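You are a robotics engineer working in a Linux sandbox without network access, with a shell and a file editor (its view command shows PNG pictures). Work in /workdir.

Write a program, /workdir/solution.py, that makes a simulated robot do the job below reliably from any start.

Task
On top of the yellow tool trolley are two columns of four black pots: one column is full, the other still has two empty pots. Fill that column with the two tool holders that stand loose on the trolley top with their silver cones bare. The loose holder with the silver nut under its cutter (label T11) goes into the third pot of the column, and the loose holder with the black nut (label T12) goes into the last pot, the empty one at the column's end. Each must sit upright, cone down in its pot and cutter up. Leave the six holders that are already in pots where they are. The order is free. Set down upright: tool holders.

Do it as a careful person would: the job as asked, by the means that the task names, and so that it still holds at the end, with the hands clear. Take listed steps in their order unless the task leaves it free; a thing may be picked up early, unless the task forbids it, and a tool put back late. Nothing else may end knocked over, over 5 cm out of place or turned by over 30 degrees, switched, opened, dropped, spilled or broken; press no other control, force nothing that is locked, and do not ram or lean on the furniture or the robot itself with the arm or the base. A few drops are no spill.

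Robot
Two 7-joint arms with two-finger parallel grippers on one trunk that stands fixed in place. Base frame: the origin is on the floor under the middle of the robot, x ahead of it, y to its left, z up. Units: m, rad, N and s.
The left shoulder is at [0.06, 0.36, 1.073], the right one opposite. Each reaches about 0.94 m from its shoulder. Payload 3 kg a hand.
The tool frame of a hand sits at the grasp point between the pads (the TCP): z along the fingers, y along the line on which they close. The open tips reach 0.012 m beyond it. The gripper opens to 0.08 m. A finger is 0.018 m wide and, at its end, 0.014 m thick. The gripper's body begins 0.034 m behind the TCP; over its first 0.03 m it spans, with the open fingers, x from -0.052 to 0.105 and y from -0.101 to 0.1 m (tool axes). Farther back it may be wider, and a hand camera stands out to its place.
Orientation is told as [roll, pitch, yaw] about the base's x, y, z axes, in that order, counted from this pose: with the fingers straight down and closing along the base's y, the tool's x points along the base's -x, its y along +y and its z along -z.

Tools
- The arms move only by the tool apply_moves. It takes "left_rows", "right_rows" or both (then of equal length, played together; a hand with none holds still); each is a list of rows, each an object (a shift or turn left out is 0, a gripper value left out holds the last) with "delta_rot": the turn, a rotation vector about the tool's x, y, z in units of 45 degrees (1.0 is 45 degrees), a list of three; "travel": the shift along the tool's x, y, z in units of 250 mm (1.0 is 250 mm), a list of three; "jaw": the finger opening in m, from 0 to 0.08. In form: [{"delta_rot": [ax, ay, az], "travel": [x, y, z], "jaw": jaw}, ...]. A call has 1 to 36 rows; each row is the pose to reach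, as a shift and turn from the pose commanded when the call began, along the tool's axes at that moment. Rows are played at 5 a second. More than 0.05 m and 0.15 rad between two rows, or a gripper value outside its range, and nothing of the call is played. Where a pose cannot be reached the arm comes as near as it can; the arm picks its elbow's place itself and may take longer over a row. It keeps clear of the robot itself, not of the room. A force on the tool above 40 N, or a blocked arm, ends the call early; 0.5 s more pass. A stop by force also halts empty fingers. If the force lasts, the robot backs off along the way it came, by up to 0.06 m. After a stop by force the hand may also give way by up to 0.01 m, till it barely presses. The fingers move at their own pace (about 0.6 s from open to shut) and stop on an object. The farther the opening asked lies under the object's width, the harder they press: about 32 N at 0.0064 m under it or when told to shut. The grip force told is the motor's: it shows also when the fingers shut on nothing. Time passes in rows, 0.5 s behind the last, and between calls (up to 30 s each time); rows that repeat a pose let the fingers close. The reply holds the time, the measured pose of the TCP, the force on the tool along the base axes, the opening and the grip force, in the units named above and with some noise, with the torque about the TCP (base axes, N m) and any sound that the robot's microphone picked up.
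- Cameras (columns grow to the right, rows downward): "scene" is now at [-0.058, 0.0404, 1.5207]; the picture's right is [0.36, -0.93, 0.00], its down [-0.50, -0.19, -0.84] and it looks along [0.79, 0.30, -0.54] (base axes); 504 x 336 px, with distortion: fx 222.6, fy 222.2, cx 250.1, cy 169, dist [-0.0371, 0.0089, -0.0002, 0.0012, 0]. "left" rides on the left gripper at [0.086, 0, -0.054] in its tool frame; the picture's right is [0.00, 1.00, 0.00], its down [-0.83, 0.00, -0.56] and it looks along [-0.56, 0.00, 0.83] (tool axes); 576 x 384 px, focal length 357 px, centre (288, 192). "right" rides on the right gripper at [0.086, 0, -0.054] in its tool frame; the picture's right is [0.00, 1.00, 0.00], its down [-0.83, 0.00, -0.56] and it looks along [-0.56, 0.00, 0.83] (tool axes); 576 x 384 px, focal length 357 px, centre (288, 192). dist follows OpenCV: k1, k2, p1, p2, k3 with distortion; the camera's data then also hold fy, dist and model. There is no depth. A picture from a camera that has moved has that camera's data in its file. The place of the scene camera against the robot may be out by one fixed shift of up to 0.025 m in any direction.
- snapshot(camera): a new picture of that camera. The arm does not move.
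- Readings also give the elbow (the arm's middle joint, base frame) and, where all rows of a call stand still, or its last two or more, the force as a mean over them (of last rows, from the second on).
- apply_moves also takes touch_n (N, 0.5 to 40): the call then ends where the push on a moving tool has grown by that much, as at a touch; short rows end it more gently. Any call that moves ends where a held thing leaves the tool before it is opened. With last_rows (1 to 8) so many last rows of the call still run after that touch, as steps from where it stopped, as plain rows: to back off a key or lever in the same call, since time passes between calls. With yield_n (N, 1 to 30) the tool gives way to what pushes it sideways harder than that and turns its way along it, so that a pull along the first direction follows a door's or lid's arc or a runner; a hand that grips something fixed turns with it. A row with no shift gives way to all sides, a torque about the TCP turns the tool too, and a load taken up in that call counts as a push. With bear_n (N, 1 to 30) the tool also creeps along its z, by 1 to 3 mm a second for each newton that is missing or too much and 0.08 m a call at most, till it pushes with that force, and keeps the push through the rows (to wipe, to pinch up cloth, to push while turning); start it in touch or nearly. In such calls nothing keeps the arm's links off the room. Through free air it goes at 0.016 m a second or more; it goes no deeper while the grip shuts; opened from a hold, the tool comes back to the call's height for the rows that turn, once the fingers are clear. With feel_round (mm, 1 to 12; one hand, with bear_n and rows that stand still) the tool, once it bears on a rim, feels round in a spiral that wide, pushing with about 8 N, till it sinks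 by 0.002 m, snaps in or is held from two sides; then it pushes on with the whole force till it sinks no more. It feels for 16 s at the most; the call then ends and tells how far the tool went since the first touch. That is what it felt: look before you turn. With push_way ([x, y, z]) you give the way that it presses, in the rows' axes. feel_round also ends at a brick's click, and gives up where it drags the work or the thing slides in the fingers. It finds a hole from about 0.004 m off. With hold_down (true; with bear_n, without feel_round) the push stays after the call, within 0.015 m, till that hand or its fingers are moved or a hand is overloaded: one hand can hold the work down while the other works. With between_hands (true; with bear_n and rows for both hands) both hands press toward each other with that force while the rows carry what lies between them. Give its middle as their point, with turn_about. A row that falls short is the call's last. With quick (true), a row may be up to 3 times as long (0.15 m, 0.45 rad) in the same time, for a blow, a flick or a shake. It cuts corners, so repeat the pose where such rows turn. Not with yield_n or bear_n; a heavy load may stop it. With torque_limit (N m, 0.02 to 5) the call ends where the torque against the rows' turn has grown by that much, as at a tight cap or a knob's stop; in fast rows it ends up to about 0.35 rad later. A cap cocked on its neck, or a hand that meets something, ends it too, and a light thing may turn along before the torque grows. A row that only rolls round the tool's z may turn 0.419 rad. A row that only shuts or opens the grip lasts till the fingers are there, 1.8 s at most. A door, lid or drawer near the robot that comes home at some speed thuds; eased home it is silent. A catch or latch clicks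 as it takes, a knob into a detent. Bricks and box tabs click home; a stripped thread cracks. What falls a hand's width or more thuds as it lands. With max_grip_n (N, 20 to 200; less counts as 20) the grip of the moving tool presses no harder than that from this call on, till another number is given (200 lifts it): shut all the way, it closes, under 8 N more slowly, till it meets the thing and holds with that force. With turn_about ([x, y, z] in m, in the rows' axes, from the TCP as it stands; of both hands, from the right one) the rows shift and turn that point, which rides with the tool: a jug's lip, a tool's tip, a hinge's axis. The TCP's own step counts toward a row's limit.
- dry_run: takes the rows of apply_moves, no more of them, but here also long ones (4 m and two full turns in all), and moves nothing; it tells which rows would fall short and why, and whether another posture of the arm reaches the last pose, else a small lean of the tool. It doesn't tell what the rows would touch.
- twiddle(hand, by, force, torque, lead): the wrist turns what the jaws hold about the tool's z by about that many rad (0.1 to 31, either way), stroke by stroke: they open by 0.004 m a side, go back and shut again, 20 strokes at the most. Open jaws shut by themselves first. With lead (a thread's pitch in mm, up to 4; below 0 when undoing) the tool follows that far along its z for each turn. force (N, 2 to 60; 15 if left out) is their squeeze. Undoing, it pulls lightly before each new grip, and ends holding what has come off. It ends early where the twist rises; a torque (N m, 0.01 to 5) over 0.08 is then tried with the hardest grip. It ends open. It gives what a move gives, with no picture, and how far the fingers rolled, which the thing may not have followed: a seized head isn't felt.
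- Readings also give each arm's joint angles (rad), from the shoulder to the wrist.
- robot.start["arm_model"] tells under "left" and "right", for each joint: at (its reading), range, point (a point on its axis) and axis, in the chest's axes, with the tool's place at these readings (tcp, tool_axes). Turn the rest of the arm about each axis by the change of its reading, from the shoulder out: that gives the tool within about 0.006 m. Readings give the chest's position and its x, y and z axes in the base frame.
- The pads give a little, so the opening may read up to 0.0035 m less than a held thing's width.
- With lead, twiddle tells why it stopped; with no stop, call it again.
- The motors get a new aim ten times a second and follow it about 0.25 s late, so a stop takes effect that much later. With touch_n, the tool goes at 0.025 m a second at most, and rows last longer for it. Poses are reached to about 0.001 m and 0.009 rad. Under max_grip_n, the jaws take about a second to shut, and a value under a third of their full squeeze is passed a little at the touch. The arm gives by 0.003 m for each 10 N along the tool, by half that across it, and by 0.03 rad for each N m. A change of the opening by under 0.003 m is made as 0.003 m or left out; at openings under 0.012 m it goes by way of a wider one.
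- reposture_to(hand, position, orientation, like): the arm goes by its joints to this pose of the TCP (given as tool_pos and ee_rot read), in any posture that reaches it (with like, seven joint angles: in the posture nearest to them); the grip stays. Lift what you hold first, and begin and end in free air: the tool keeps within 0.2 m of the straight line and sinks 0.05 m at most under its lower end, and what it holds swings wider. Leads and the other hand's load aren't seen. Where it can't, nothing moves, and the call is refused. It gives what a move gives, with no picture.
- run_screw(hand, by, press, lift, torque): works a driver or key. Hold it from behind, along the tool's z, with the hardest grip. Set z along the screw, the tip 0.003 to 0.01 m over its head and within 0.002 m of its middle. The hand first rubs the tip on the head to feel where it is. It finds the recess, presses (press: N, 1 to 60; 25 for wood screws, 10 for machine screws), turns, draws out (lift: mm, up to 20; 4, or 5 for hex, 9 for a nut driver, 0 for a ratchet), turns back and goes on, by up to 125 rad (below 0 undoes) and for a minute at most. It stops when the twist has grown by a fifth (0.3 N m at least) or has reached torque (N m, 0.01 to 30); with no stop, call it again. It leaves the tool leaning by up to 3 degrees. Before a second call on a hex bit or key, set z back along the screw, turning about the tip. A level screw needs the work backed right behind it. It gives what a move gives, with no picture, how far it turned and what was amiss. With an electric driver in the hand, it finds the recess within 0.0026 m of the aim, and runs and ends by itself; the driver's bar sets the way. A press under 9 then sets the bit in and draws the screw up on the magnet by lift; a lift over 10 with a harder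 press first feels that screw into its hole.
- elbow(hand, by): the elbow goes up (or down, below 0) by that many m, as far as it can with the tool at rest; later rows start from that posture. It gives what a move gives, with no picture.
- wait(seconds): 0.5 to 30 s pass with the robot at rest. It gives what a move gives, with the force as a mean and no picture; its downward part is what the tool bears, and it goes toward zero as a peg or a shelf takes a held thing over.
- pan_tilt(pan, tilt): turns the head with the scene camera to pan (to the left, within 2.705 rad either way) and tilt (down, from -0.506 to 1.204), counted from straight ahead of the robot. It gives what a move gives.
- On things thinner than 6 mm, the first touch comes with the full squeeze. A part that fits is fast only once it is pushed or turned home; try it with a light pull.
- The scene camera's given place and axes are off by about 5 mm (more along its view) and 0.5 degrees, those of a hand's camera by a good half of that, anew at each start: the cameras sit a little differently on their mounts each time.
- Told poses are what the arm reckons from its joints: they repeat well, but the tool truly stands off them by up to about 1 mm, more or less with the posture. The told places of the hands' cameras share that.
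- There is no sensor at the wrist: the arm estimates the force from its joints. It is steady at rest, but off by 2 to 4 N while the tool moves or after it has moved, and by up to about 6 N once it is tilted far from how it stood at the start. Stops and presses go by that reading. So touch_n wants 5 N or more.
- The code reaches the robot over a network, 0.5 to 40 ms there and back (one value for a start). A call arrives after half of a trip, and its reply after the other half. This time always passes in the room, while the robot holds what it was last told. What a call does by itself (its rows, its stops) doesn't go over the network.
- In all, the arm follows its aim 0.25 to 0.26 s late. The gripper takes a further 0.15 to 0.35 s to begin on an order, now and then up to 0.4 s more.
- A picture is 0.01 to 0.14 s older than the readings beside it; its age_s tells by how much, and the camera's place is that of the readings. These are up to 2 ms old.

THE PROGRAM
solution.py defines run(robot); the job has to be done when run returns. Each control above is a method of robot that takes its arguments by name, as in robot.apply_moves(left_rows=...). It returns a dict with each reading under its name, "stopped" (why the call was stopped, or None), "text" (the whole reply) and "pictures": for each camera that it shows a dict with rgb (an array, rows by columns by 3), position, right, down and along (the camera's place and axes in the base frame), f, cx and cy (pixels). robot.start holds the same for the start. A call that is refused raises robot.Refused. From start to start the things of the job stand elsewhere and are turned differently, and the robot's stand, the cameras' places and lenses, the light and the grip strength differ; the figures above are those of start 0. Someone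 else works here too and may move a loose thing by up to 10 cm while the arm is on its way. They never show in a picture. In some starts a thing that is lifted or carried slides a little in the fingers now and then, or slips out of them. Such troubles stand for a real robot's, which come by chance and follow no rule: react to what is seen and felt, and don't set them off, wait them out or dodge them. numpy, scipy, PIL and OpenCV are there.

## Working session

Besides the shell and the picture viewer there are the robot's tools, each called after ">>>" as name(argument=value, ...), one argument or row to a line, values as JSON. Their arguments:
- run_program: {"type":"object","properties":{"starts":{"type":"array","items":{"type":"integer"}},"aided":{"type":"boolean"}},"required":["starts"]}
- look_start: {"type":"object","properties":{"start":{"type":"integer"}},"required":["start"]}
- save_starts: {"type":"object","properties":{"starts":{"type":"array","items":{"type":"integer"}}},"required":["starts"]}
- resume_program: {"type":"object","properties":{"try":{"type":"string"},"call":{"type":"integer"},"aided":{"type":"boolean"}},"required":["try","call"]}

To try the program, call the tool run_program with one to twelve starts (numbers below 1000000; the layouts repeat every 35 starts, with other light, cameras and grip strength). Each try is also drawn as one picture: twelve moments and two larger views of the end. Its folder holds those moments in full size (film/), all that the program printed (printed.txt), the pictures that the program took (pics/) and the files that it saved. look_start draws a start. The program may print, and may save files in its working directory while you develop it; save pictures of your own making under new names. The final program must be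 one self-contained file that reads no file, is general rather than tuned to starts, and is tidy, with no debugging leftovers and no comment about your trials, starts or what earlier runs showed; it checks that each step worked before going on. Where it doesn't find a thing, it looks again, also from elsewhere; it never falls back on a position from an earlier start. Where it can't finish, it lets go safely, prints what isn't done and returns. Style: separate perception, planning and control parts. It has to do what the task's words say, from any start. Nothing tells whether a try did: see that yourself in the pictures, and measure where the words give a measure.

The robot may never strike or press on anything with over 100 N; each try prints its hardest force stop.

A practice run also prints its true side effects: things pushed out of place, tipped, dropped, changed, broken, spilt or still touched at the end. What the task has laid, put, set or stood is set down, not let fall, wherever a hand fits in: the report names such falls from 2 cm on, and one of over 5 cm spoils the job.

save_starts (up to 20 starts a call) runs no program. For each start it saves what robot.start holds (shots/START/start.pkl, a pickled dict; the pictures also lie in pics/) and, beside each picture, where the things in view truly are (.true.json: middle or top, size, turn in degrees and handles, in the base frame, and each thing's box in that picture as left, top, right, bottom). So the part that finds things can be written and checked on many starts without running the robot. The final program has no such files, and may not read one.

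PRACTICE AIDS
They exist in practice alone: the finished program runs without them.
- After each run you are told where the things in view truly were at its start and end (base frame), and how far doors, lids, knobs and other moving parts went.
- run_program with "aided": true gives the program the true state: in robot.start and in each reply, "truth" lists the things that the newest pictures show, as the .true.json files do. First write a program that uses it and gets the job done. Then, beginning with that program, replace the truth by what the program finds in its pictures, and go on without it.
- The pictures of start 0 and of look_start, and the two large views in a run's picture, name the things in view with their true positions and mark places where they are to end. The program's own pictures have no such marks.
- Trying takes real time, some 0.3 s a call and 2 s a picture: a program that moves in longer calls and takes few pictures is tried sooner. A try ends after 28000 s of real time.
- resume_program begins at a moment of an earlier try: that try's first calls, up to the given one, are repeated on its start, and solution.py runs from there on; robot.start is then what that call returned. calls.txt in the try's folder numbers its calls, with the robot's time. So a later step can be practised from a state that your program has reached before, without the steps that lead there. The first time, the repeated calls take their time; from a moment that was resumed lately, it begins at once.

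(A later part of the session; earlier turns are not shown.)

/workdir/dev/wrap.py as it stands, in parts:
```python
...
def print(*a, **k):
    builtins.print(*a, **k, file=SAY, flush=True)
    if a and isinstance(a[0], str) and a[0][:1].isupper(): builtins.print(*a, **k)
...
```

>>> run_program(
  starts=[0,1,2,5,6,7,8,9,10,11,12,13],
  aided=true,
)

```text
start 0: the program ran to its end; ended at 117 s after 65 calls; force stops 0; side effects: none; picture: runs/008_start0/film.png
truly, at the start (base frame, m): tool holder middle [0.898, 0.235, 0.858], turned 70.0 degrees; tool trolley pot top [0.774, 0.251, 0.784], turned -135.0 degrees; tool holder middle [0.742, 0.011, 0.863], turned 80.0 degrees; tool trolley pot top [0.696, 0.173, 0.784], turned -135.0 degrees; tool holder middle [0.597, 0.272, 0.877], turned -135.0 degrees; tool holder middle [0.675, 0.35, 0.872], turned -135.0 degrees; tool holder middle [0.753, 0.428, 0.868], turned -135.0 degrees; tool holder middle [0.852, 0.329, 0.863], turned -135.0 degrees; tool holder middle [0.831, 0.506, 0.863], turned -135.0 degrees
truly, at the end (base frame, m): tool holder middle [0.775, 0.251, 0.863], turned 107.0 degrees; tool trolley pot top [0.774, 0.251, 0.784], turned -135.0 degrees; tool holder middle [0.696, 0.173, 0.868], turned 102.0 degrees; tool trolley pot top [0.696, 0.173, 0.784], turned -135.0 degrees
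Done: T11 and T12 sit in their pots.

start 1: the program ran to its end; ended at 113 s after 66 calls; force stops 0; side effects: none; picture: runs/008_start1/film.png
truly, at the start (base frame, m): tool holder middle [0.764, -0.365, 0.858], turned -122.0 degrees; tool trolley pot top [0.743, -0.27, 0.784], turned 180.0 degrees; tool holder middle [0.533, -0.385, 0.863], turned 80.0 degrees; tool trolley pot top [0.633, -0.27, 0.784], turned 180.0 degrees; tool holder middle [0.633, -0.13, 0.877], turned 180.0 degrees; tool holder middle [0.743, -0.13, 0.872], turned 180.0 degrees; tool holder middle [0.853, -0.13, 0.868], turned 180.0 degrees
truly, at the end (base frame, m): tool holder middle [0.743, -0.269, 0.863], turned -114.0 degrees; tool trolley pot top [0.743, -0.27, 0.784], turned -180.0 degrees; tool holder middle [0.633, -0.27, 0.868], turned 95.0 degrees; tool trolley pot top [0.633, -0.27, 0.784], turned -180.0 degrees
Done: T11 and T12 sit in their pots.

start 2: the program ran to its end; ended at 110 s after 65 calls; force stops 0; side effects: none; picture: runs/008_start2/film.png
truly, at the start (base frame, m): tool holder middle [0.814, 0.258, 0.858], turned 33.0 degrees; tool trolley pot top [0.661, 0.279, 0.784], turned -135.0 degrees; tool holder middle [0.629, 0.089, 0.863], turned -156.0 degrees; tool trolley pot top [0.583, 0.202, 0.784], turned -135.0 degrees; tool holder middle [0.484, 0.301, 0.877], turned -135.0 degrees; tool holder middle [0.562, 0.378, 0.872], turned -135.0 degrees; tool holder middle [0.64, 0.456, 0.868], turned -135.0 degrees; tool holder middle [0.739, 0.357, 0.863], turned -135.0 degrees; tool holder middle [0.718, 0.534, 0.863], turned -135.0 degrees; tool holder middle [0.817, 0.435, 0.881],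 turned -135.0 degrees
truly, at the end (base frame, m): tool holder middle [0.66, 0.278, 0.863], turned 67.0 degrees; tool trolley pot top [0.661, 0.279, 0.784], turned -135.0 degrees; tool holder middle [0.584, 0.201, 0.868], turned -155.0 degrees; tool trolley pot top [0.583, 0.202, 0.784], turned -135.0 degrees; tool holder middle [0.562, 0.378, 0.872], turned -135.0 degrees; tool holder middle [0.484, 0.301, 0.877], turned -135.0 degrees; tool holder middle [0.64, 0.456, 0.868], turned -135.0 degrees
Done: T11 and T12 sit in their pots.

start 5: the program ran to its end; ended at 111 s after 64 calls; force stops 0; side effects: none; picture: runs/008_start5/film.png
truly, at the start (base frame, m): tool holder middle [0.815, 0.204, 0.858], turned 151.0 degrees; tool trolley pot top [0.752, 0.238, 0.784], turned -135.0 degrees; tool holder middle [0.726, -0.04, 0.863], turned 103.0 degrees; tool trolley pot top [0.674, 0.161, 0.784], turned -135.0 degrees; tool holder middle [0.575, 0.26, 0.877], turned -135.0 degrees; tool holder middle [0.653, 0.337, 0.872], turned -135.0 degrees; tool holder middle [0.73, 0.415, 0.868], turned -135.0 degrees; tool holder middle [0.829, 0.316, 0.863], turned -135.0 degrees; tool holder middle [0.808, 0.493, 0.863], turned -135.0 degrees
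truly, at the end (base frame, m): tool holder middle [0.753, 0.238, 0.863], turned -179.0 degrees; tool trolley pot top [0.752, 0.238, 0.784], turned -135.0 degrees; tool holder middle [0.674, 0.161, 0.868], turned 105.0 degrees; tool trolley pot top [0.674, 0.161, 0.784], turned -135.0 degrees
Done: T11 and T12 sit in their pots.

start 6: the program ran to its end; ended at 118 s after 65 calls; force stops 0; side effects: none; picture: runs/008_start6/film.png
truly, at the start (base frame, m): tool holder middle [0.738, 0.297, 0.858], turned -44.0 degrees; tool trolley pot top [0.67, 0.32, 0.784], turned -135.0 degrees; tool holder middle [0.607, 0.176, 0.863], turned -146.0 degrees; tool trolley pot top [0.593, 0.242, 0.784], turned -135.0 degrees; tool holder middle [0.494, 0.341, 0.877], turned -135.0 degrees; tool holder middle [0.572, 0.418, 0.872], turned -135.0 degrees; tool holder middle [0.649, 0.496, 0.868], turned -135.0 degrees
truly, at the end (base frame, m): tool holder middle [0.671, 0.319, 0.863], turned -36.0 degrees; tool trolley pot top [0.67, 0.32, 0.784], turned -135.0 degrees; tool holder middle [0.594, 0.241, 0.868], turned -139.0 degrees; tool trolley pot top [0.593, 0.242, 0.784], turned -135.0 degrees; tool holder middle [0.494, 0.341, 0.877], turned -135.0 degrees; tool holder middle [0.572, 0.418, 0.872], turned -135.0 degrees; tool holder middle [0.649, 0.496, 0.868], turned -135.0 degrees
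Done: T11 and T12 sit in their pots.

start 7: the program ran to its end; ended at 500 s after 245 calls; force stops 0; side effects: none; picture: runs/008_start7/film.png
truly, at the start (base frame, m): tool holder middle [0.754, -0.383, 0.858], turned -134.0 degrees; tool trolley pot top [0.7, -0.268, 0.784], turned 180.0 degrees; tool holder middle [0.446, -0.343, 0.863], turned 158.0 degrees; tool trolley pot top [0.59, -0.268, 0.784], turned 180.0 degrees; tool holder middle [0.59, -0.128, 0.877], turned 180.0 degrees; tool holder middle [0.7, -0.128, 0.872], turned 180.0 degrees; tool holder middle [0.81, -0.128, 0.868], turned 180.0 degrees; tool holder middle [0.81, -0.268, 0.863], turned 180.0 degrees
truly, at the end (base frame, m): tool holder middle [0.702, -0.269, 0.863], turned -120.0 degrees; tool trolley pot top [0.7, -0.268, 0.784], turned 180.0 degrees; tool holder middle [0.446, -0.343, 0.863], turned 158.0 degrees; tool trolley pot top [0.59, -0.268, 0.784], turned 180.0 degrees
Looking again, since the left hand didn't get where it should: out of reach.
Looking again, since the left hand didn't get where it should: out of reach.
Looking again, since the left hand didn't get where it should: out of reach.
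Looking again, since the left hand didn't get where it should: out of reach.
Looking again, since the left hand didn't get where it should: out of reach.
Looking again, since the left hand didn't get where it should: out of reach.
Looking again, since the left hand didn't get where it should: out of reach.
Looking again, since the left hand didn't get where it should: out of reach.
Looking again, since the left hand didn't get where it should: out of reach.
Looking again, since the left hand didn't get where it should: out of reach.
Looking again, since the left hand didn't get where it should: out of reach.
Looking again, since the left hand didn't get where it should: out of reach.
Looking again, since the left hand didn't get where it should: out of reach.
Looking again, since the left hand didn't get where it should: out of reach.
Not done: T12 is not in its pot.

start 8: the program ran to its end; ended at 118 s after 65 calls; force stops 0; side effects: none; picture: runs/008_start8/film.png
truly, at the start (base frame, m): tool holder middle [0.89, -0.164, 0.858], turned -49.0 degrees; tool trolley pot top [0.869, 0.03, 0.784], turned 180.0 degrees; tool holder middle [0.705, -0.056, 0.863], turned -114.0 degrees; tool trolley pot top [0.759, 0.03, 0.784], turned 180.0 degrees; tool holder middle [0.759, 0.17, 0.877], turned 180.0 degrees; tool holder middle [0.869, 0.17, 0.872], turned 180.0 degrees
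truly, at the end (base frame, m): tool holder middle [0.869, 0.029, 0.863], turned -19.0 degrees; tool trolley pot top [0.869, 0.03, 0.784], turned 180.0 degrees; tool holder middle [0.759, 0.031, 0.868], turned -107.0 degrees; tool trolley pot top [0.759, 0.03, 0.784], turned 180.0 degrees
Done: T11 and T12 sit in their pots.

start 9: the program ran to its end; ended at 186 s after 100 calls; force stops 0; side effects: none; picture: runs/008_start9/film.png
truly, at the start (base frame, m): tool holder middle [0.913, 0.161, 0.858], turned 46.0 degrees; tool trolley pot top [0.785, 0.191, 0.784], turned -135.0 degrees; tool holder middle [0.66, 0.041, 0.863], turned -40.0 degrees; tool trolley pot top [0.707, 0.113, 0.784], turned -135.0 degrees; tool holder middle [0.686, 0.29, 0.872], turned -135.0 degrees; tool holder middle [0.608, 0.212, 0.877], turned -135.0 degrees; tool holder middle [0.764, 0.368, 0.868], turned -135.0 degrees; tool holder middle [0.841, 0.445, 0.863], turned -135.0 degrees; tool holder middle [0.863, 0.269, 0.863], turned -135.0 degrees; tool holder middle [0.94, 0.346, 0.881], turned -135.0 degrees
truly, at the end (base frame, m): tool holder middle [0.785, 0.191, 0.863], turned 93.0 degrees; tool trolley pot top [0.785, 0.191, 0.784], turned -135.0 degrees; tool holder middle [0.707, 0.112, 0.868], turned -34.0 degrees; tool trolley pot top [0.707, 0.113, 0.784], turned -135.0 degrees
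Looking again, since the holder slipped.
Looking again, since the holder slipped.
Done: T11 and T12 sit in their pots.

start 10: the program ran to its end; ended at 116 s after 63 calls; force stops 0; side effects: none; picture: runs/008_start10/film.png
truly, at the start (base frame, m): tool holder middle [0.824, 0.2, 0.858], turned -68.0 degrees; tool trolley pot top [0.668, 0.286, 0.784], turned -135.0 degrees; tool holder middle [0.609, 0.107, 0.863], turned -94.0 degrees; tool trolley pot top [0.59, 0.209, 0.784], turned -135.0 degrees; tool holder middle [0.491, 0.308, 0.877], turned -135.0 degrees; tool holder middle [0.569, 0.385, 0.872], turned -135.0 degrees; tool holder middle [0.647, 0.463, 0.868], turned -135.0 degrees; tool holder middle [0.746, 0.364, 0.863], turned -135.0 degrees; tool holder middle [0.725, 0.541, 0.863], turned -135.0 degrees; tool holder middle [0.824, 0.442, 0.881], turned -135.0 degrees
truly, at the end (base frame, m): tool holder middle [0.669, 0.286, 0.863], turned -60.0 degrees; tool trolley pot top [0.668, 0.286, 0.784], turned -135.0 degrees; tool holder middle [0.59, 0.208, 0.868], turned -78.0 degrees; tool trolley pot top [0.59, 0.209, 0.784], turned -135.0 degrees; tool holder middle [0.569, 0.385, 0.872], turned -135.0 degrees; tool holder middle [0.491, 0.308, 0.877], turned -135.0 degrees
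Done: T11 and T12 sit in their pots.

start 11: the program ran to its end; ended at 114 s after 65 calls; force stops 0; side effects: none; picture: runs/008_start11/film.png
truly, at the start (base frame, m): tool holder middle [0.839, 0.298, 0.858], turned -23.0 degrees; tool trolley pot top [0.699, 0.317, 0.784], turned -135.0 degrees; tool holder middle [0.725, 0.065, 0.863], turned 9.0 degrees; tool trolley pot top [0.622, 0.24, 0.784], turned -135.0 degrees; tool holder middle [0.6, 0.416, 0.872], turned -135.0 degrees; tool holder middle [0.523, 0.339, 0.877], turned -135.0 degrees; tool holder middle [0.678, 0.494, 0.868], turned -135.0 degrees; tool holder middle [0.756, 0.572, 0.863], turned -135.0 degrees; tool holder middle [0.777, 0.395, 0.863], turned -135.0 degrees; tool holder middle [0.855, 0.473, 0.881], turned -135.0 degrees
truly, at the end (base frame, m): tool holder middle [0.7, 0.318, 0.863], turned 14.0 degrees; tool trolley pot top [0.699, 0.317, 0.784], turned -135.0 degrees; tool holder middle [0.621, 0.24, 0.868], turned 17.0 degrees; tool trolley pot top [0.622, 0.24, 0.784], turned -135.0 degrees; tool holder middle [0.523, 0.339, 0.877], turned -135.0 degrees; tool holder middle [0.6, 0.416, 0.872], turned -135.0 degrees
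Done: T11 and T12 sit in their pots.

start 12: the program ran to its end; ended at 120 s after 64 calls; force stops 0; side effects: none; picture: runs/008_start12/film.png
truly, at the start (base frame, m): tool holder middle [0.9, 0.128, 0.858], turned 153.0 degrees; tool trolley pot top [0.757, 0.233, 0.784], turned -135.0 degrees; tool holder middle [0.686, 0.035, 0.863], turned 173.0 degrees; tool trolley pot top [0.679, 0.156, 0.784], turned -135.0 degrees; tool holder middle [0.58, 0.255, 0.877], turned -135.0 degrees; tool holder middle [0.658, 0.332, 0.872], turned -135.0 degrees; tool holder middle [0.735, 0.41, 0.868], turned -135.0 degrees; tool holder middle [0.834, 0.311, 0.863], turned -135.0 degrees; tool holder middle [0.813, 0.488, 0.863], turned -135.0 degrees; tool holder middle [0.912, 0.389, 0.881], turned -135.0 degrees
truly, at the end (base frame, m): tool holder middle [0.757, 0.233, 0.863], turned -125.0 degrees; tool trolley pot top [0.757, 0.233, 0.784], turned -135.0 degrees; tool holder middle [0.678, 0.156, 0.868], turned -172.0 degrees; tool trolley pot top [0.679, 0.156, 0.784], turned -135.0 degrees
Done: T11 and T12 sit in their pots.

start 13: the program ran to its end; ended at 119 s after 66 calls; force stops 0; side effects: none; picture: runs/008_start13/film.png
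truly, at the start (base frame, m): tool holder middle [0.802, 0.02, 0.858], turned -123.0 degrees; tool trolley pot top [0.898, 0.205, 0.784], turned 135.0 degrees; tool holder middle [0.632, 0.255, 0.863], turned -160.0 degrees; tool trolley pot top [0.82, 0.283, 0.784], turned 135.0 degrees
truly, at the end (base frame, m): tool holder middle [0.899, 0.205, 0.863], turned -107.0 degrees; tool trolley pot top [0.898, 0.205, 0.784], turned 135.0 degrees; tool holder middle [0.821, 0.282, 0.868], turned -144.0 degrees; tool trolley pot top [0.82, 0.283, 0.784], turned 135.0 degrees
Done: T11 and T12 sit in their pots.
```

```bash
cd /workdir; sed -n 30,75p runs/008_start7/say.txt | cut -c1-330
```

```text
confirm True [('T12', 0.0, 0.0), ('T11', 0.97, 98.0)]
#22 40.7 apply_moves right  [0.7548, -0.3834, 0.8975] [-0.002, -0.871, 1.049] F [0.8, -1.0, 1.2] M [0.14, -0.03, 0.15] w 0.08 0.1 q [-1.204, 1.302, 1.232, 1.834, -0.564, 0.525, -1.087]  
#23 snap right close_in [([0.754, -0.383, 0.858], 0.158, 0), ([0.446, -0.343, 0.863], 0.167, 0), ([0.81, -0.268, 0.863], 0.158, 0), ([0.81, -0.128, 0.868], 0.167, 0), ([0.92, -0.128, 0.863], 0.158, 0)]
confirm True [('T12', 0.0, 0.0), ('T11', 0.96, 48.0)]
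#24 43.2 apply_moves right  [0.7544, -0.3832, 0.8976] [-0.005, -0.871, 1.053] F [0.3, -0.6, 0.9] M [0.13, -0.08, 0.15] w 0.0479 45.1 q [-1.206, 1.302, 1.232, 1.838, -0.564, 0.524, -1.087]  
#25 45.1 apply_moves right  [0.7558, -0.3848, 1.0038] [-0.002, -0.871, 1.051] F [2.8, -1.3, -9.6] M [0.22, 0.15, 0.35] w 0.0479 44.8 q [-1.265, 1.194, 1.388, 1.836, -0.517, 0.651, -0.998]  
#26 snap right bring [([0.756, -0.385, 0.964], 0.158, 0), ([0.446, -0.343, 0.863], 0.167, 0), ([0.81, -0.268, 0.863], 0.158, 0), ([0.81, -0.128, 0.868], 0.167, 0), ([0.92, -0.128, 0.863], 0.158, 0)]
#27 47.0 apply_moves right  [0.6999, -0.2669, 1.0048] [0.005, -0.873, 1.3] F [1.3, -2.2, -9.4] M [0.46, 0.01, 0.2] w 0.0479 45.0 q [-1.22, 1.192, 1.443, 1.99, -0.506, 0.682, -1.049]  
#28 snap right bring [([0.7, -0.267, 0.965], 0.158, 1), ([0.446, -0.343, 0.863], 0.167, 0), ([0.81, -0.268, 0.863], 0.158, 0), ([0.81, -0.128, 0.868], 0.167, 0), ([0.92, -0.128, 0.863], 0.158, 0)]
#29 47.9 apply_moves right  [0.7011, -0.2685, 0.9971] [0.005, -0.873, 1.309] F [1.7, -0.5, -10.1] M [0.28, 0.16, 0.03] w 0.0479 45.1 q [-1.215, 1.203, 1.431, 1.983, -0.51, 0.686, -1.063]  
#30 snap right bring [([0.701, -0.268, 0.958], 0.158, 1), ([0.446, -0.343, 0.863], 0.167, 0), ([0.81, -0.268, 0.863], 0.158, 0), ([0.81, -0.128, 0.868], 0.167, 0), ([0.92, -0.128, 0.863], 0.158, 0)]
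#31 52.7 apply_moves right {'touch_n': 8.0} [0.7017, -0.2687, 0.9027] [-0.009, -0.869, 1.311] F [0.8, -0.8, -7.9] M [0.23, -0.01, 0.06] w 0.0479 44.6 q [-1.157, 1.297, 1.276, 1.983, -0.595, 0.565, -1.124] stopped in row 21 (right hand): the force on the tool changed by as much as was asked; the commanded pose now lies on the row
gap 0.00020055350743064526
#32 54.0 apply_moves right  [0.7017, -0.2677, 0.9026] [-0.009, -0.869, 1.311] F [1.4, -1.1, 0.4] M [0.26, 0.04, 0.2] w 0.0799 0.1 q [-1.155, 1.297, 1.276, 1.983, -0.595, 0.564, -1.122]  
#33 56.1 apply_moves right  [0.7014, -0.2683, 1.0386] [-0.009, -0.869, 1.311] F [1.0, -1.3, 1.0] M [0.26, -0.04, 0.14] w 0.0799 0.1 q [-1.234, 1.157, 1.494, 1.972, -0.478, 0.723, -1.033]  
#34 57.8 apply_moves right  [0.5827, -0.2852, 1.1192] [-0.01, -0.869, 1.311] F [1.2, -0.9, 0.5] M [0.3, -0.05, 0.08] w 0.0799 0.0 q [-1.639, 1.136, 1.808, 2.314, -0.44, 0.785, -0.923]  
#35 62.4 reposture_to right  [0.3797, -0.5003, 1.2201] [0.0, 0.002, 0.004] F [-0.3, -0.9, 0.6] M [0.28, 0.06, 0.01] w 0.0799 0.1 q [-0.417, -0.656, 0.002, 2.302, 0.002, 1.497, -0.419]  
transfer T12 left 0.023325299053675485 0.030499999999999985 Grip(tilt=0.8726646259971648, height=0.118, drawback=0.0) 0.1308996938995747
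#36 reposture_to refused it found no way there; nothing moved
#37 68.6 apply_moves left  [0.2646, -0.2423, 1.1193] [0.0, -0.433, 0.129] F [-1.8, 0.0, -1.5] M [0.05, 0.01, -0.07] w 0.08 0.0 q [-0.651, -0.929, 1.559, 1.695, 0.569, 1.262, 1.009]  
room 0.06882463663893314 [-0.651 -0.929  1.559  1.695  0.569  1.262  1.009] [ 1.8189  1.3256 -1.0843  1.1819  0.2111  0.8519  1.404 ]
#38 69.3 apply_moves left  [0.2648, -0.2423, 1.1199] [-0.004, -0.431, 0.13] F [-2.4, 0.2, -1.5] M [0.06, -0.05, -0.09] w 0.08 0.1 q [-0.651, -0.929, 1.557, 1.695, 0.569, 1.26, 1.009]  
#39 70.2 apply_moves left  [0.2648, -0.2423, 1.1199] [-0.003, -0.431, 0.128] F [-2.6, 0.1, -1.3] M [0.06, -0.06, -0.11] w 0.08 0.0 q [-0.651, -0.929, 1.557, 1.695, 0.569, 1.26, 1.009]  
#40 73.4 reposture_to left  [0.38, 0.5005, 1.22] [0.002, 0.002, 0.002] F [-0.4, -0.8, -1.7] M [-0.01, -0.11, -0.04] w 0.08 0.0 q [-0.414, -0.656, 0.002, 2.302, -0.002, 1.496, -0.412]  
Looking again, since the left hand didn't get where it should: out of reach.
#41 77.4 apply_moves left  [0.6571, -0.0571, 1.1766] [0.0, -0.07, -1.381] F [-1.4, -0.1, -0.8] M [0.05, -0.08, 0.0] w 0.08 0.0 q [0.321, 0.651, 0.492, 0.927, -0.248, 1.567, -0.67]  
#42 snap left take_views [([0.702, -0.269, 0.863], 0.158, 0), ([0.446, -0.343, 0.863], 0.167, 0), ([0.81, -0.128, 0.868], 0.167, 0), ([0.81, -0.268, 0.863], 0.158, 0), ([0.92, -0.128, 0.863], 0.158, 0)]
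#43 80.4 apply_moves left  [0.4848, -0.2311, 1.1746] [0.002, -0.07, -0.174] F [-0.9, 0.4, -1.2] M [0.08, -0.1, 0.01] w 0.08 0.0 q [0.761, 0.63, 0.354, 0.935, -0.26, 1.564, 0.869]  
#44 snap left take_views [([0.702, -0.269, 0.863], 0.158, 0), ([0.446, -0.343, 0.863], 0.167, 0)]
#45 83.3 reposture_to left  [0.3798, 0.4999, 1.2197] [0.002, 0.0, 0.0] F [1.8, -2.0, -0.7] M [0.4, 0.09, 0.01] w 0.08 0.1 q [-0.414, -0.66, 0.002, 2.306, 0.0, 1.494, -0.412]  
#46 85.9 apply_moves right  [0.5986, -0.2202, 1.2226] [0.0, 0.211, -0.461] F [-0.2, -2.0, -0.4] M [0.36, -0.04, 0.0] w 0.0799 0.0 q [-0.241, 0.115, 0.48, 1.524, 0.082, 1.676, 0.703]  
#47 snap right take_views [([0.702, -0.269, 0.863], 0.158, 0), ([0.446, -0.343, 0.863], 0.167, 0), ([0.81, -0.268, 0.863], 0.158, 0), ([0.81, -0.128, 0.868], 0.167, 0)]
#48 88.8 apply_moves right  [0.6148, -0.3477, 1.222] [-0.002, 0.208, 0.737] F [-0.1, -1.3, 0.7] M [0.26, 0.0, -0.07] w 0.0799 0.0 q [-0.342, 0.105, 0.445, 1.534, -0.171, 1.677, -0.637]  
#49 snap right take_views [([0.702, -0.269, 0.863], 0.158, 0), ([0.446, -0.343, 0.863], 0.167, 0), ([0.81, -0.268, 0.863], 0.158, 0)]
#50 91.0 reposture_to right  [0.3797, -0.5001, 1.2198] [-0.003, -0.002, -0.002] F [1.7, -0.9, 1.6] M [0.18, 0.03, 0.0] w 0.0799 0.1 q [-0.417, -0.66, 0.003, 2.306, 0.0, 1.494, -0.412]  
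stand 0.88   -> [ 0.447 -0.343  0.78 ] [0. 0. 1.] 0.97
nut [ 0.7   -0.268  0.785] 0.6675375143686931
nut [ 0.447 -0.343  0.78 ] 0.21357927868763604
survey 4 {'T11': Body(kind='T11', foot=array([ 0.7004, -0.2684,  0.7848]), axis=array([0., 0., 1.]), seated=True), 'T12': Body(kind='T12', foot=array([ 0.4467, -0.3429,  0.7798]), axis=array([0., 0., 1.]), seated=False)} [array([ 0.7004, -0.2684,  0.7848]), array([ 0.5904, -0.2683,  0.7848])]
transfer T12 left 0.023325122276301288 0.030499999999999805 Grip(tilt=0.8726646259971648, height=0.118, drawback=0.0) 0.1308996938995747
#51 reposture_to refused it found no way there; nothing moved
#52 99.0 apply_moves left  [0.2637, -0.2482, 1.1215] [-0.002, -0.433, 0.129] F [-2.1, -0.7, 1.3] M [0.14, 0.07, -0.07] w 0.08 0.0 q [-0.67, -0.935, 1.566, 1.665, 0.572, 1.276, 1.014]  
room 0.06882463663893314 [-0.67  -0.935  1.566  1.665  0.572  1.276  1.014] [ 1.8202  1.3248 -1.0856  1.184   0.2123  0.8514  1.4026]
#53 99.7 apply_moves left  [0.264, -0.2481, 1.1219] [-0.002, -0.433, 0.129] F [-2.0, -0.6, 1.2] M [0.14, 0.06, -0.08] w 0.08 0.1 q [-0.67, -0.934, 1.566, 1.665, 0.572, 1.274, 1.014]  
#54 100.6 apply_moves left  [0.264, -0.2481, 1.1219] [-0.002, -0.433, 0.129] F [-2.1, -0.7, 1.1] M [0.14, 0.06, -0.08] w 0.08 0.1 q [-0.67, -0.934, 1.566, 1.665, 0.572, 1.274, 1.014]  
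#55 103.8 reposture_to left  [0.3796, 0.5001, 1.2196] [0.002, 0.0, 0.004] F [-0.9, -0.1, -1.5] M [0.13, -0.13, 0.12] w 0.08 0.0 q [-0.417, -0.658, 0.003, 2.306, 0.002, 1.494, -0.412]  
```

```bash
cd /workdir; grep -n "slipped\|left the tool\|transfer" runs/008_start9/say.txt | cut -c1-330; grep -h "^transfer\|^room" runs/008_start*/say.txt | cut -c1-200 | awk '!s[$0]++' | head -70
```

```text
22:transfer T11 left 0.014952142233486425 0.0219375111109307 Grip(tilt=0.7504915783575618, height=0.121, drawback=0.002) 0.5235987755982988
40:#30 52.2 apply_moves left  [0.7854, 0.1907, 0.9999] [0.01, -0.75, 1.307] F [1.5, 2.5, -1.8] M [-0.18, -0.03, 0.06] w 0.0211 0.0 q [0.731, 0.85, -0.531, 1.182, -0.372, 1.285, 1.78] stopped in row 2 (left hand): the held thing left the tool; the commanded pose is now the measured one 
46:Looking again, since the holder slipped.
61:transfer T12 left 0.023703809388260506 0.03049999999999993 Grip(tilt=0.8726646259971648, height=0.118, drawback=0.0) 0.6544984694978736
75:#55 98.8 apply_moves left  [0.6603, 0.0416, 0.9753] [0.0, -0.871, 0.656] F [0.7, 1.8, -2.4] M [0.06, -0.09, -0.15] w 0.0377 0.0 q [1.719, 1.122, -1.312, 1.89, 0.34, 0.62, 1.182] stopped in row 5 (left hand): the held thing left the tool; the commanded pose is now the measured one 
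81:Looking again, since the holder slipped.
96:transfer T12 left 0.023701652616680762 0.03049999999999979 Grip(tilt=0.8726646259971648, height=0.118, drawback=0.0) 0.6544984694978736
transfer T11 left 0.0231564735395405 0.030070416064875045 Grip(tilt=0.8726646259971648, height=0.118, drawback=0.0) 0.9162978572970231
room 0.03040908088406989 [ 1.353  0.539 -1.162  1.646  0.096  1.098  1.171] [ 0.7433  1.3844 -1.0391  0.9353  0.1994  0.8343  1.32  ]
transfer T12 left 0.02321120488875074 0.030499999999999805 Grip(tilt=0.8726646259971648, height=0.118, drawback=0.0) 0.6544984694978736
room 0.06882463663893314 [ 2.105  0.607 -1.567  1.906  0.22   1.084  1.148] [ 1.3987  1.304  -1.158   1.4766  0.3426  0.6746  1.2705]
transfer T11 right 0.023689836613458828 0.030499999999999902 Grip(tilt=0.8726646259971648, height=0.118, drawback=0.0) 0.6544984694978736
room 0.040806145635134614 [-0.833 -0.44   0.522  2.409  0.707  0.981 -1.346] [-0.8391  0.8241  0.9363  1.9368  0.8114  0.0558 -1.7485]
transfer T12 left 0.023376357061964746 0.030499999999999958 Grip(tilt=0.8726646259971648, height=0.118, drawback=0.0) -0.2617993877991494
room 0.06882463663893314 [ 2.173  0.353 -1.086  1.806 -0.03   0.883  0.913] [ 1.5071  1.3765 -0.9354  0.9164  0.2226  0.5481  1.034 ]
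transfer T11 left 0.01843355564766745 0.027500000000000024 Grip(tilt=0.7504915783575618, height=0.121, drawback=0.002) 1.1780972450961724
room 0.038222224469193385 [ 1.484  0.684 -1.295  1.574  0.23   1.3    1.401] [ 0.9476  1.3076 -1.1029  1.1367  0.3344  1.0537  1.4428]
transfer T12 left 0.023632396086433034 0.030499999999999805 Grip(tilt=0.8726646259971648, height=0.118, drawback=0.0) 1.0471975511965976
room 0.05351840654487382 [ 2.426  0.805 -1.883  2.126  0.337  1.293  1.393] [ 1.7461  1.2073 -1.2627  1.973   0.3461  0.8249  1.5067]
transfer T11 left 0.023056826462607104 0.03049999999999993 Grip(tilt=0.8726646259971648, height=0.118, drawback=0.0) 0.9162978572970231
room 0.03764047550041381 [ 1.768  0.614 -1.63   1.963  0.267  1.011  0.986] [ 0.9899  1.3103 -1.1513  1.4834  0.4143  0.5586  1.1239]
transfer T12 right 0.023121769272200974 0.030499999999999958 Grip(tilt=0.8726646259971648, height=0.118, drawback=0.0) 1.8325957145940461
room 0.06882463663893314 [ 0.36   0.246 -0.108  1.656  0.487  1.283 -1.73 ] [ 0.3306  0.971   0.1304  1.1589  0.8899  1.0789 -1.9033]
transfer T11 left 0.019963272179369454 0.026494722531791765 Grip(tilt=0.7504915783575618, height=0.121, drawback=0.002) -0.1308996938995747
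room 0.029161030685608387 [ 0.316 -0.044 -0.009  2.143 -0.129  0.616  0.265] [ 0.3357  1.0377 -0.1121  1.1955 -0.1712  0.1728  0.3424]
transfer T12 left 0.02354944721567378 0.030499999999999944 Grip(tilt=0.8726646259971648, height=0.118, drawback=0.0) 0.7853981633974483
room 0.060479778458179256 [ 2.269  0.695 -1.714  1.995  0.286  1.161  1.239] [ 1.5669  1.2743 -1.2078  1.6888  0.3612  0.7243  1.3529]
transfer T11 left 0.023044266641902043 0.030499999999999985 Grip(tilt=0.8726646259971648, height=0.118, drawback=0.0) 0.0
room 0.06882463663893314 [ 2.409  0.436 -1.927  2.229  0.302  0.7    0.335] [ 1.0734  1.1092 -0.7599  1.4993  0.5952  0.0369  0.3127]
transfer T12 left 0.022862169246921322 0.03049999999999982 Grip(tilt=0.8726646259971648, height=0.118, drawback=0.0) -1.0471975511965976
room 0.06882463663893314 [-2.021  1.007  2.068  2.421 -0.59   1.072 -0.635] [-1.2438  1.1135  1.1708  2.3173 -0.8601  0.1343 -0.666 ]
transfer T11 left 0.016966946482870907 0.03850000000000005 Grip(tilt=0.6108652381980153, height=0.125, drawback=0.006) 1.1780972450961724
room 0.02949627639631746 [ 1.59   0.637 -1.421  1.747  0.213  1.211  1.34 ] [ 0.9298  1.1874 -1.0588  1.3349  0.415   0.9371  1.2842]
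transfer T12 right 0.023492480119276148 0.030499999999999916 Grip(tilt=0.8726646259971648, height=0.118, drawback=0.0) 2.0943951023931953
room 0.06882463663893314 [ 0.422  0.173 -0.093  1.745  0.457  1.344 -1.897] [ 0.3962  0.8179  0.1246  1.4085  0.8787  1.1539 -2.0839]
transfer T11 left 0.02346890694257779 0.0305 Grip(tilt=0.8726646259971648, height=0.118, drawback=0.0) 1.0471975511965976
room 0.03538138478555143 [ 1.667  0.614 -1.419  1.765  0.19   1.176  1.293] [ 1.0704  1.3213 -1.1478  1.343   0.2856  0.8391  1.3987]
transfer T12 right 0.023015617527252993 0.030499999999999958 Grip(tilt=0.8726646259971648, height=0.118, drawback=0.0) 1.8325957145940461
room 0.06882463663893314 [ 0.237  0.18  -0.126  1.737  0.468  1.323 -1.861] [ 0.2155  0.8414  0.0786  1.3646  0.9229  1.148  -2.0586]
transfer T11 left 0.02171043432699383 0.027499999999999913 Grip(tilt=0.7504915783575618, height=0.121, drawback=0.002) 1.5707963267948966
room 0.03550885225803898 [ 1.555  0.714 -1.475  1.691  0.278  1.422  1.616] [ 1.0839  1.2209 -1.1872  1.514   0.3692  1.1279  1.6003]
transfer T12 left 0.023820067891889667 0.03049999999999982 Grip(tilt=0.8726646259971648, height=0.118, drawback=0.0) 1.0471975511965976
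room 0.03776873332798572 [ 2.478  0.894 -2.005  2.272  0.38   1.258  1.258] [ 1.7397  1.1822 -1.2774  2.1386  0.3812  0.6731  1.417 ]
transfer T11 right 0.023534541328222854 0.03049999999999989 Grip(tilt=0.8726646259971648, height=0.118, drawback=0.0) 1.0471975511965976
room 0.061598969768525844 [-1.97   0.857  1.878  2.161 -0.473  1.112 -0.925] [-1.2107  1.3149  1.2439  1.8347 -0.5886  0.5336 -1.0685]
transfer T12 left 0.023325299053675485 0.030499999999999985 Grip(tilt=0.8726646259971648, height=0.118, drawback=0.0) 0.1308996938995747
room 0.06882463663893314 [-0.651 -0.929  1.559  1.695  0.569  1.262  1.009] [ 1.8189  1.3256 -1.0843  1.1819  0.2111  0.8519  1.404 ]
transfer T12 left 0.023325122276301288 0.030499999999999805 Grip(tilt=0.8726646259971648, height=0.118, drawback=0.0) 0.1308996938995747
room 0.06882463663893314 [-0.67  -0.935  1.566  1.665  0.572  1.276  1.014] [ 1.8202  1.3248 -1.0856  1.184   0.2123  0.8514  1.4026]
transfer T12 left 0.02332468051808876 0.03049999999999979 Grip(tilt=0.8726646259971648, height=0.118, drawback=0.0) 0.1308996938995747
room 0.06882463663893314 [-0.677 -0.934  1.571  1.662  0.567  1.276  1.021] [ 1.8204  1.3248 -1.0857  1.1842  0.2124  0.8515  1.4026]
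transfer T12 left 0.02332619487104049 0.03049999999999989 Grip(tilt=0.8726646259971648, height=0.118, drawback=0.0) 0.1308996938995747
room 0.06882463663893314 [-0.656 -0.929  1.559  1.684  0.571  1.272  1.012] [ 1.8174  1.3259 -1.0836  1.1789  0.2102  0.8533  1.4046]
transfer T12 left 0.023325718597185036 0.030499999999999736 Grip(tilt=0.8726646259971648, height=0.118, drawback=0.0) 0.1308996938995747
room 0.06882463663893314 [ 0.929  0.272  0.496  1.658 -0.593  1.286  1.724] [ 1.8178  1.3258 -1.0839  1.1798  0.2105  0.853   1.4043]
transfer T12 left 0.023325692074603676 0.030499999999999722 Grip(tilt=0.8726646259971648, height=0.118, drawback=0.0) 0.1308996938995747
room 0.06882463663893314 [-0.651 -0.93   1.553  1.7    0.574  1.264  1.   ] [ 1.8179  1.3258 -1.084   1.18    0.2106  0.8529  1.4043]
transfer T12 left 0.023325635631840532 0.03049999999999979 Grip(tilt=0.8726646259971648, height=0.118, drawback=0.0) 0.1308996938995747
room 0.06882463663893314 [-0.674 -0.934  1.567  1.662  0.571  1.276  1.021] [ 1.8178  1.3258 -1.0839  1.1798  0.2105  0.853   1.4043]
transfer T12 left 0.0233258551913583 0.03049999999999979 Grip(tilt=0.8726646259971648, height=0.118, drawback=0.0) 0.1308996938995747
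room 0.06882463663893314 [-0.677 -0.932  1.573  1.66   0.562  1.272  1.023] [ 1.8179  1.3258 -1.0839  1.1798  0.2105  0.853   1.4043]
transfer T12 left 0.02332627458314652 0.03049999999999964 Grip(tilt=0.8726646259971648, height=0.118, drawback=0.0) 0.1308996938995747
room 0.06882463663893314 [-0.651 -0.932  1.557  1.695  0.567  1.262  1.009] [ 1.8174  1.3259 -1.0837  1.1787  0.2102  0.8536  1.4046]
transfer T12 left 0.023325829356468868 0.030499999999999736 Grip(tilt=0.8726646259971648, height=0.118, drawback=0.0) 0.1308996938995747
room 0.06882463663893314 [-0.677 -0.932  1.576  1.665  0.562  1.265  1.025] [ 1.8177  1.3258 -1.0838  1.1792  0.2103  0.8533  1.4045]
transfer T12 left 0.023325484391147573 0.030499999999999583 Grip(tilt=0.8726646259971648, height=0.118, drawback=0.0) 0.1308996938995747
room 0.06882463663893314 [ 0.93   0.276  0.49   1.658 -0.592  1.283  1.728] [ 1.8179  1.3258 -1.0839  1.1799  0.2105  0.8529  1.4044]
transfer T12 left 0.02332584928429764 0.030499999999999777 Grip(tilt=0.8726646259971648, height=0.118, drawback=0.0) 0.1308996938995747
room 0.06882463663893314 [ 0.923  0.264  0.499  1.665 -0.592  1.279  1.721] [ 1.8178  1.3258 -1.0839  1.1798  0.2105  0.8529  1.4043]
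transfer T12 left 0.023325640034410504 0.030499999999999472 Grip(tilt=0.8726646259971648, height=0.118, drawback=0.0) 0.1308996938995747
room 0.06882463663893314 [-0.641 -0.929  1.552  1.712  0.571  1.262  1.004] [ 1.8179  1.3258 -1.0839  1.1798  0.2105  0.853   1.4044]
transfer T12 left 0.023325915393550944 0.030499999999999458 Grip(tilt=0.8726646259971648, height=0.118, drawback=0.0) 0.1308996938995747
room 0.06882463663893314 [-0.677 -0.934  1.573  1.662  0.569  1.276  1.019] [ 1.8177  1.3258 -1.0838  1.1795  0.2104  0.8531  1.4044]
transfer T11 right 0.02011957655684119 0.026019093967706276 Grip(tilt=0.8726646259971648, height=0.118, drawback=0.0) 0.6544984694978736
room 0.06882463663893314 [ 0.3   -0.045 -0.187  2.119  0.321  0.712 -0.744] [ 0.1328  0.9763  0.184   1.2481  1.0381  0.2463 -1.4172]
transfer T12 left 0.02365638045741497 0.03049999999999986 Grip(tilt=0.8726646259971648, height=0.118, drawback=0.0) 0.2617993877991494
room 0.05113634976381509 [ 2.489  0.602 -1.824  2.152  0.288  0.897  0.805] [ 1.5162  1.231  -1.088   1.6493  0.4563  0.3287  0.9394]
```

View /workdir/runs/008_start7/film.png

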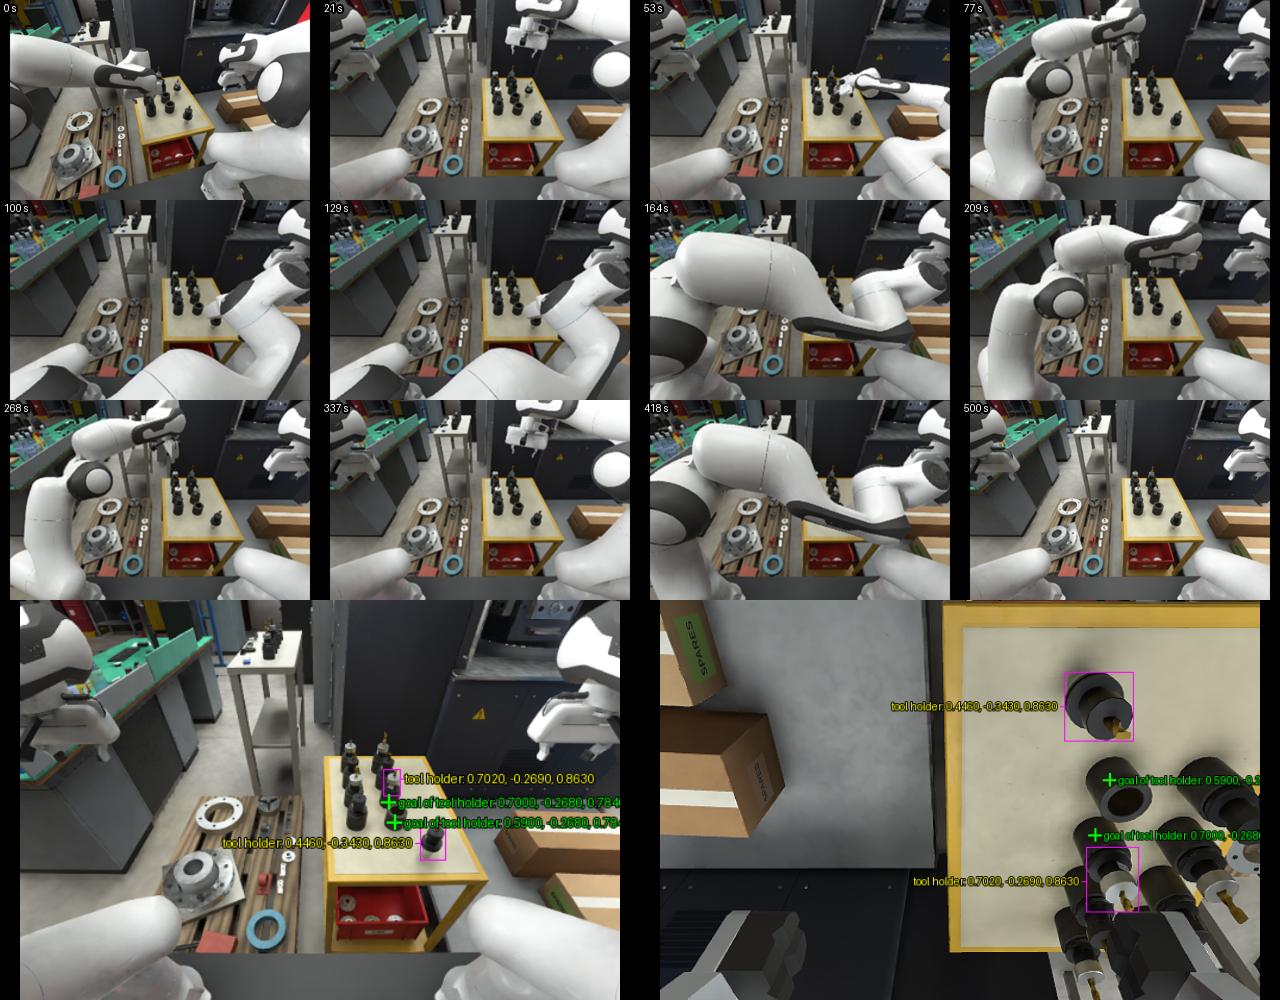

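```bash
cd /workdir; ls runs/008_start7 runs/008_start7/film; grep -rn "dry_run" runs/*/calls.txt runs/*/printed.txt 2>/dev/null | head -5; cat dev/plantest.py dev/study.py | head -90
```

```text
runs/008_start7:
calls.txt
film
film.png
log.pkl
pics
printed.txt
say.txt
solution.py

runs/008_start7/film:
00_0s.png
01_21s.png
02_53s.png
03_77s.png
04_100s.png
05_129s.png
06_164s.png
07_209s.png
08_268s.png
09_337s.png
10_418s.png
11_500s.png
runs/003_start0/calls.txt:8:8 5.9 s dry_run
runs/003_start0/calls.txt:9:9 5.9 s dry_run
runs/004_start0/calls.txt:24:24 36.7 s dry_run
runs/006_start0/calls.txt:27:27 39.0 s dry_run
runs/006_start0/calls.txt:48:48 67.6 s dry_run
import sys,pickle,time; sys.path.insert(0,'dev')
from study import layout,Z
exec(open('src/00_head.py').read()+open('src/20_planning.py').read())
import os; SEARCH=THOROUGH if os.environ.get('T') else QUICK
def hd(R): return np.degrees(np.arctan2(-R[0,1],R[1,1]))
for s in map(int,sys.argv[1:]):
    st=pickle.load(open(f'shots/{s}/start.pkl','rb')); arms={h:ArmModel(st,h) for h in HANDS}
    pots,loose,full,u,v=layout(s)
    B=lambda k,p,dz=0:Body(k,np.array([*p,Z+dz]))
    fixed=[B('pot',p) for p in pots+full]+[B('racked',p,.005) for p in full]
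    line=f'{s:2d}'
    for k,kind in enumerate(['T11','T12']):
        t0=time.process_time()
        ob=Obstacles(Z,fixed+([B('T12',loose[1])] if k==0 else [B('T11',pots[0],.005)]))
        for h in HANDS:
            t=plan_transfer(arms[h],B(kind,loose[k]),np.array([*pots[k],Z+.005]),ob,SEARCH)
            line+=f' | {kind} {h[0]} '+('-' if t is None else f'{t.score*1e3:.0f} room {t.room*1e3:.0f} t{np.degrees(np.arccos(-t.route[0].R[2,2])):.0f} h{hd(t.route[0].R):.0f}')
        line+=f' ({time.process_time()-t0:.1f}s)'
    print(line,flush=True)
import sys; sys.path.insert(0,'dev')
from base import *; from kin import *
import json,time
def layout(s):
    th={}
    for c in ['scene','left','right']:
        for t in json.load(open(f'shots/{s}/pics/000_{c}.true.json'))['things']:
            th[(t['name'],tuple(t.get('centre',t.get('top'))))]=t
    pots=[np.array(t['top'][:2]) for t in th.values() if 'top' in t]
    yaw=np.radians([t['yaw'] for t in th.values() if 'top' in t][0]); u=np.array([np.cos(yaw),np.sin(yaw)]); v=np.array([u[1],-u[0]])
    pots.sort(key=lambda p:p@u)
    loose=sorted([t for t in th.values() if 'centre' in t and t['foot_top_z'][0]<0.782],key=lambda t:t['size'][2])
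    full=[pots[0]-0.11*u,pots[0]-0.22*u]+[pots[1]-0.11*k*u+0.14*v for k in range(4)]
    return pots,[np.array(t['centre'][:2]) for t in loose],full,u,v
Z=0.779
B=[]
for y in np.linspace(-.091,.091,11):
    for x in(-.011,.011):
        for z in(-.044,-.066,-.088): B.append((x,y,z,.011))
for sg in(-1,1):
    B+=[(0,sg*.047,.002,.011),(0,sg*.052,-.012,.012),(0,sg*.056,-.028,.013)]
B+=[(-.041,0,-.055,.017),(-.041,0,-.073,.017),(.093,0,-.067,.021),(.07,0,-.078,.008),(.05,0,-.086,.008)]
B=np.array(B)
def clear(P,r,cyl):
    d=np.linalg.norm(P[...,None,:2]-cyl[:,:2],axis=-1)-cyl[:,2]; h=P[...,None,2]-cyl[:,3]
    D=np.where((d>0)&(h>0),np.hypot(d,h),np.maximum(d,h)).min(-1)
    return (np.minimum(D,P[...,2]-Z)-r).min(-1)
def cyls(holders,empty):
    c=[(p[0],p[1],r,Z+h) for p in holders for r,h in((.034,.087),(.024,.135),(.008,.19))]+[(p[0],p[1],.034,Z+.07) for p in empty]
    return np.array(c)
yaws=np.radians(np.arange(-180,180,10))
def best(arm,hand,xy,z,cyl,tilt,flip):
    R=np.array([tool_R(y,np.radians(tilt),flip) for y in yaws]); P=np.tile([*xy,z],(len(R),1))
    c=np.minimum(*[clear((P-b*R[:,:,2])[:,None]+B[:,:3]@R.transpose(0,2,1),B[:,3],cyl) for b in (0,0.04)])
    ok=c>0.003
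    out=np.full(len(R),-1.0)
    if not ok.any(): return out
    seeds=np.array([[0,0.2,0,2,0,.8,0],[-.8,.6,1.1,2,-.6,.6,0],[.8,.5,-.6,2,.6,.6,0]])
    if flip: seeds=np.vstack([seeds+[0,0,0,0,0,0,-2.8],seeds+[0,0,0,0,0,0,1.8]])
    idx=np.where(ok)[0]; I=np.repeat(idx,len(seeds)); q=np.tile(seeds,(len(idx),1))
    q,e=arm.ik(q,P[I],R[I],40)
    ca=clear(*arm.arm_balls(q),cyl)
    sc=np.where(e<0.001,np.minimum(ca,c[I]),-1).reshape(len(idx),-1).max(1)
    out[idx]=sc
    return out
if __name__=='__main__':
  for s in range(25):
    st=pickle.load(open(f'shots/{s}/start.pkl','rb')); arms={h:Arm(st,h) for h in('left','right')}
    pots,loose,full,u,v=layout(s)
    line=f'{s:2d}'
    for flip in (False,True):
      for k in (0,1):
        for first in (True,False):
            other=[loose[1-k]] if first else [pots[1-k]]
            cg=cyls(full+other,pots); cp=cyls(full+other,[pots[1-k]])
            res=[]
            for h in arms:
                for tilt in ([0,15,30,40,50] if k==0 else [47,55,65]):
                    z=Z+(.12 if tilt>45 else .127)
                    a=best(arms[h],h,loose[k],z,cg,tilt,flip)
                    if a.max()<0: continue
                    b=best(arms[h],h,pots[k],z+.005,cp,tilt,flip)
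                    res.append((min(a.max(),b.max()),h[0],tilt,np.degrees(yaws[a.argmax()]),np.degrees(yaws[b.argmax()])))
            r=max(res) if res else (-1,'-',0,0,0)
            line+=' |%s%d%s %3.0f %s t%d %.0f>%.0f'%('F' if flip else 'n',11+k,'a' if first else 'b',max(r[0]*1000,-99),*r[1:])
    print(line,flush=True)
```

```bash
cd /workdir; grep -n -i -A3 "dry" runs/003_start0/printed.txt | cut -c1-700 | head -20; grep -n -i "dry" runs/006_start*/say.txt | cut -c1-600 | head; python3 -c "
import pickle,numpy as np
s=pickle.load(open('shots/7/start.pkl','rb'))
print(s.keys()); print(s['arm_model']['left']); print(s['text'][:1500])"
```

```text
dict_keys(['stopped', 'text', 'time_s', 'left_tool_pos', 'left_ee_rot', 'left_ft_force', 'left_moment', 'left_gripper_width', 'left_grip_force', 'left_joint angles', 'left_elbow', 'right_tool_pos', 'right_ee_rot', 'right_ft_force', 'right_moment', 'right_gripper_width', 'right_grip_force', 'right_joint angles', 'right_elbow', 'chest position', 'chest axes', 'head pan, tilt', 'pictures', 'arm_model'])
{'at': [0.7463, 0.20961, 0.05655, 1.92545, -0.01379, 1.00636, 0.81036], 'range': [[-2.86234, 2.86234], [-1.72788, 1.72788], [-2.86234, 2.86234], [0.10472, 3.03687], [-2.86234, 2.86234], [-0.57596, 3.12414], [-3.64774, 2.07694]], 'point': [[0.06, 0.36, 0.0], [0.06, 0.36, 0.0], [0.1083, 0.3153, 0.3091], [0.1643, 0.2572, 0.2919], [0.4195, -0.0087, 0.1564], [0.4195, -0.0087, 0.1564], [0.4803, -0.0724, 0.0494]], 'axis': [[0.0, 0.0, -1.0], [0.6789, 0.7342, 0.0], [-0.1528, 0.1413, -0.9781], [0.7184, 0.6955, -0.0118], [-0.5833, 0.6116, 0.5346], [0.7236, 0.6902, -0.0001], [-0.0002, 0.0004, 1.0]], 'slides': [False, False, False, False, False, False, False], 'tcp': [0.4803, -0.0725, -0.0506], 'tool_axes': [[-1.0, -0.0015, -0.0002], [-0.0015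, 1.0, -0.0004], [0.0002, -0.0004, -1.0]]}
time_s: 0.0
left_tool_pos: [0.4803, -0.0727, 1.0224]
left_ee_rot: [0.0, 0.0, 0.002]
left_ft_force: [0.0, 0.0, 0.0]
left_moment: [0.0, 0.0, 0.0]
left_gripper_width: 0.08
left_grip_force: 0.0
left_joint angles: [0.747, 0.209, 0.056, 1.925, -0.014, 1.007, 0.81]
left_elbow: [0.1641, 0.2569, 1.3651]
right_tool_pos: [0.4016, -0.5615, 1.0757]
right_ee_rot: [0.0, 0.0, 0.0]
right_ft_force: [0.0, 0.0, 0.0]
right_moment: [0.0, 0.0, 0.0]
right_gripper_width: 0.08
right_grip_force: 0.1
right_joint angles: [-0.527, -0.466, -0.003, 2.532, -0.002, 1.077, -0.531]
right_elbow: [0.0011, -0.326, 1.3919]
chest position: [0.0, -0.0001, 1.0729]
chest axes: [[1.0, -0.0004, 0.0], [0.0004, 1.0, 0.0], [0.0, 0.0, 1.0]]
head pan, tilt: [-0.253, 0.733]
```

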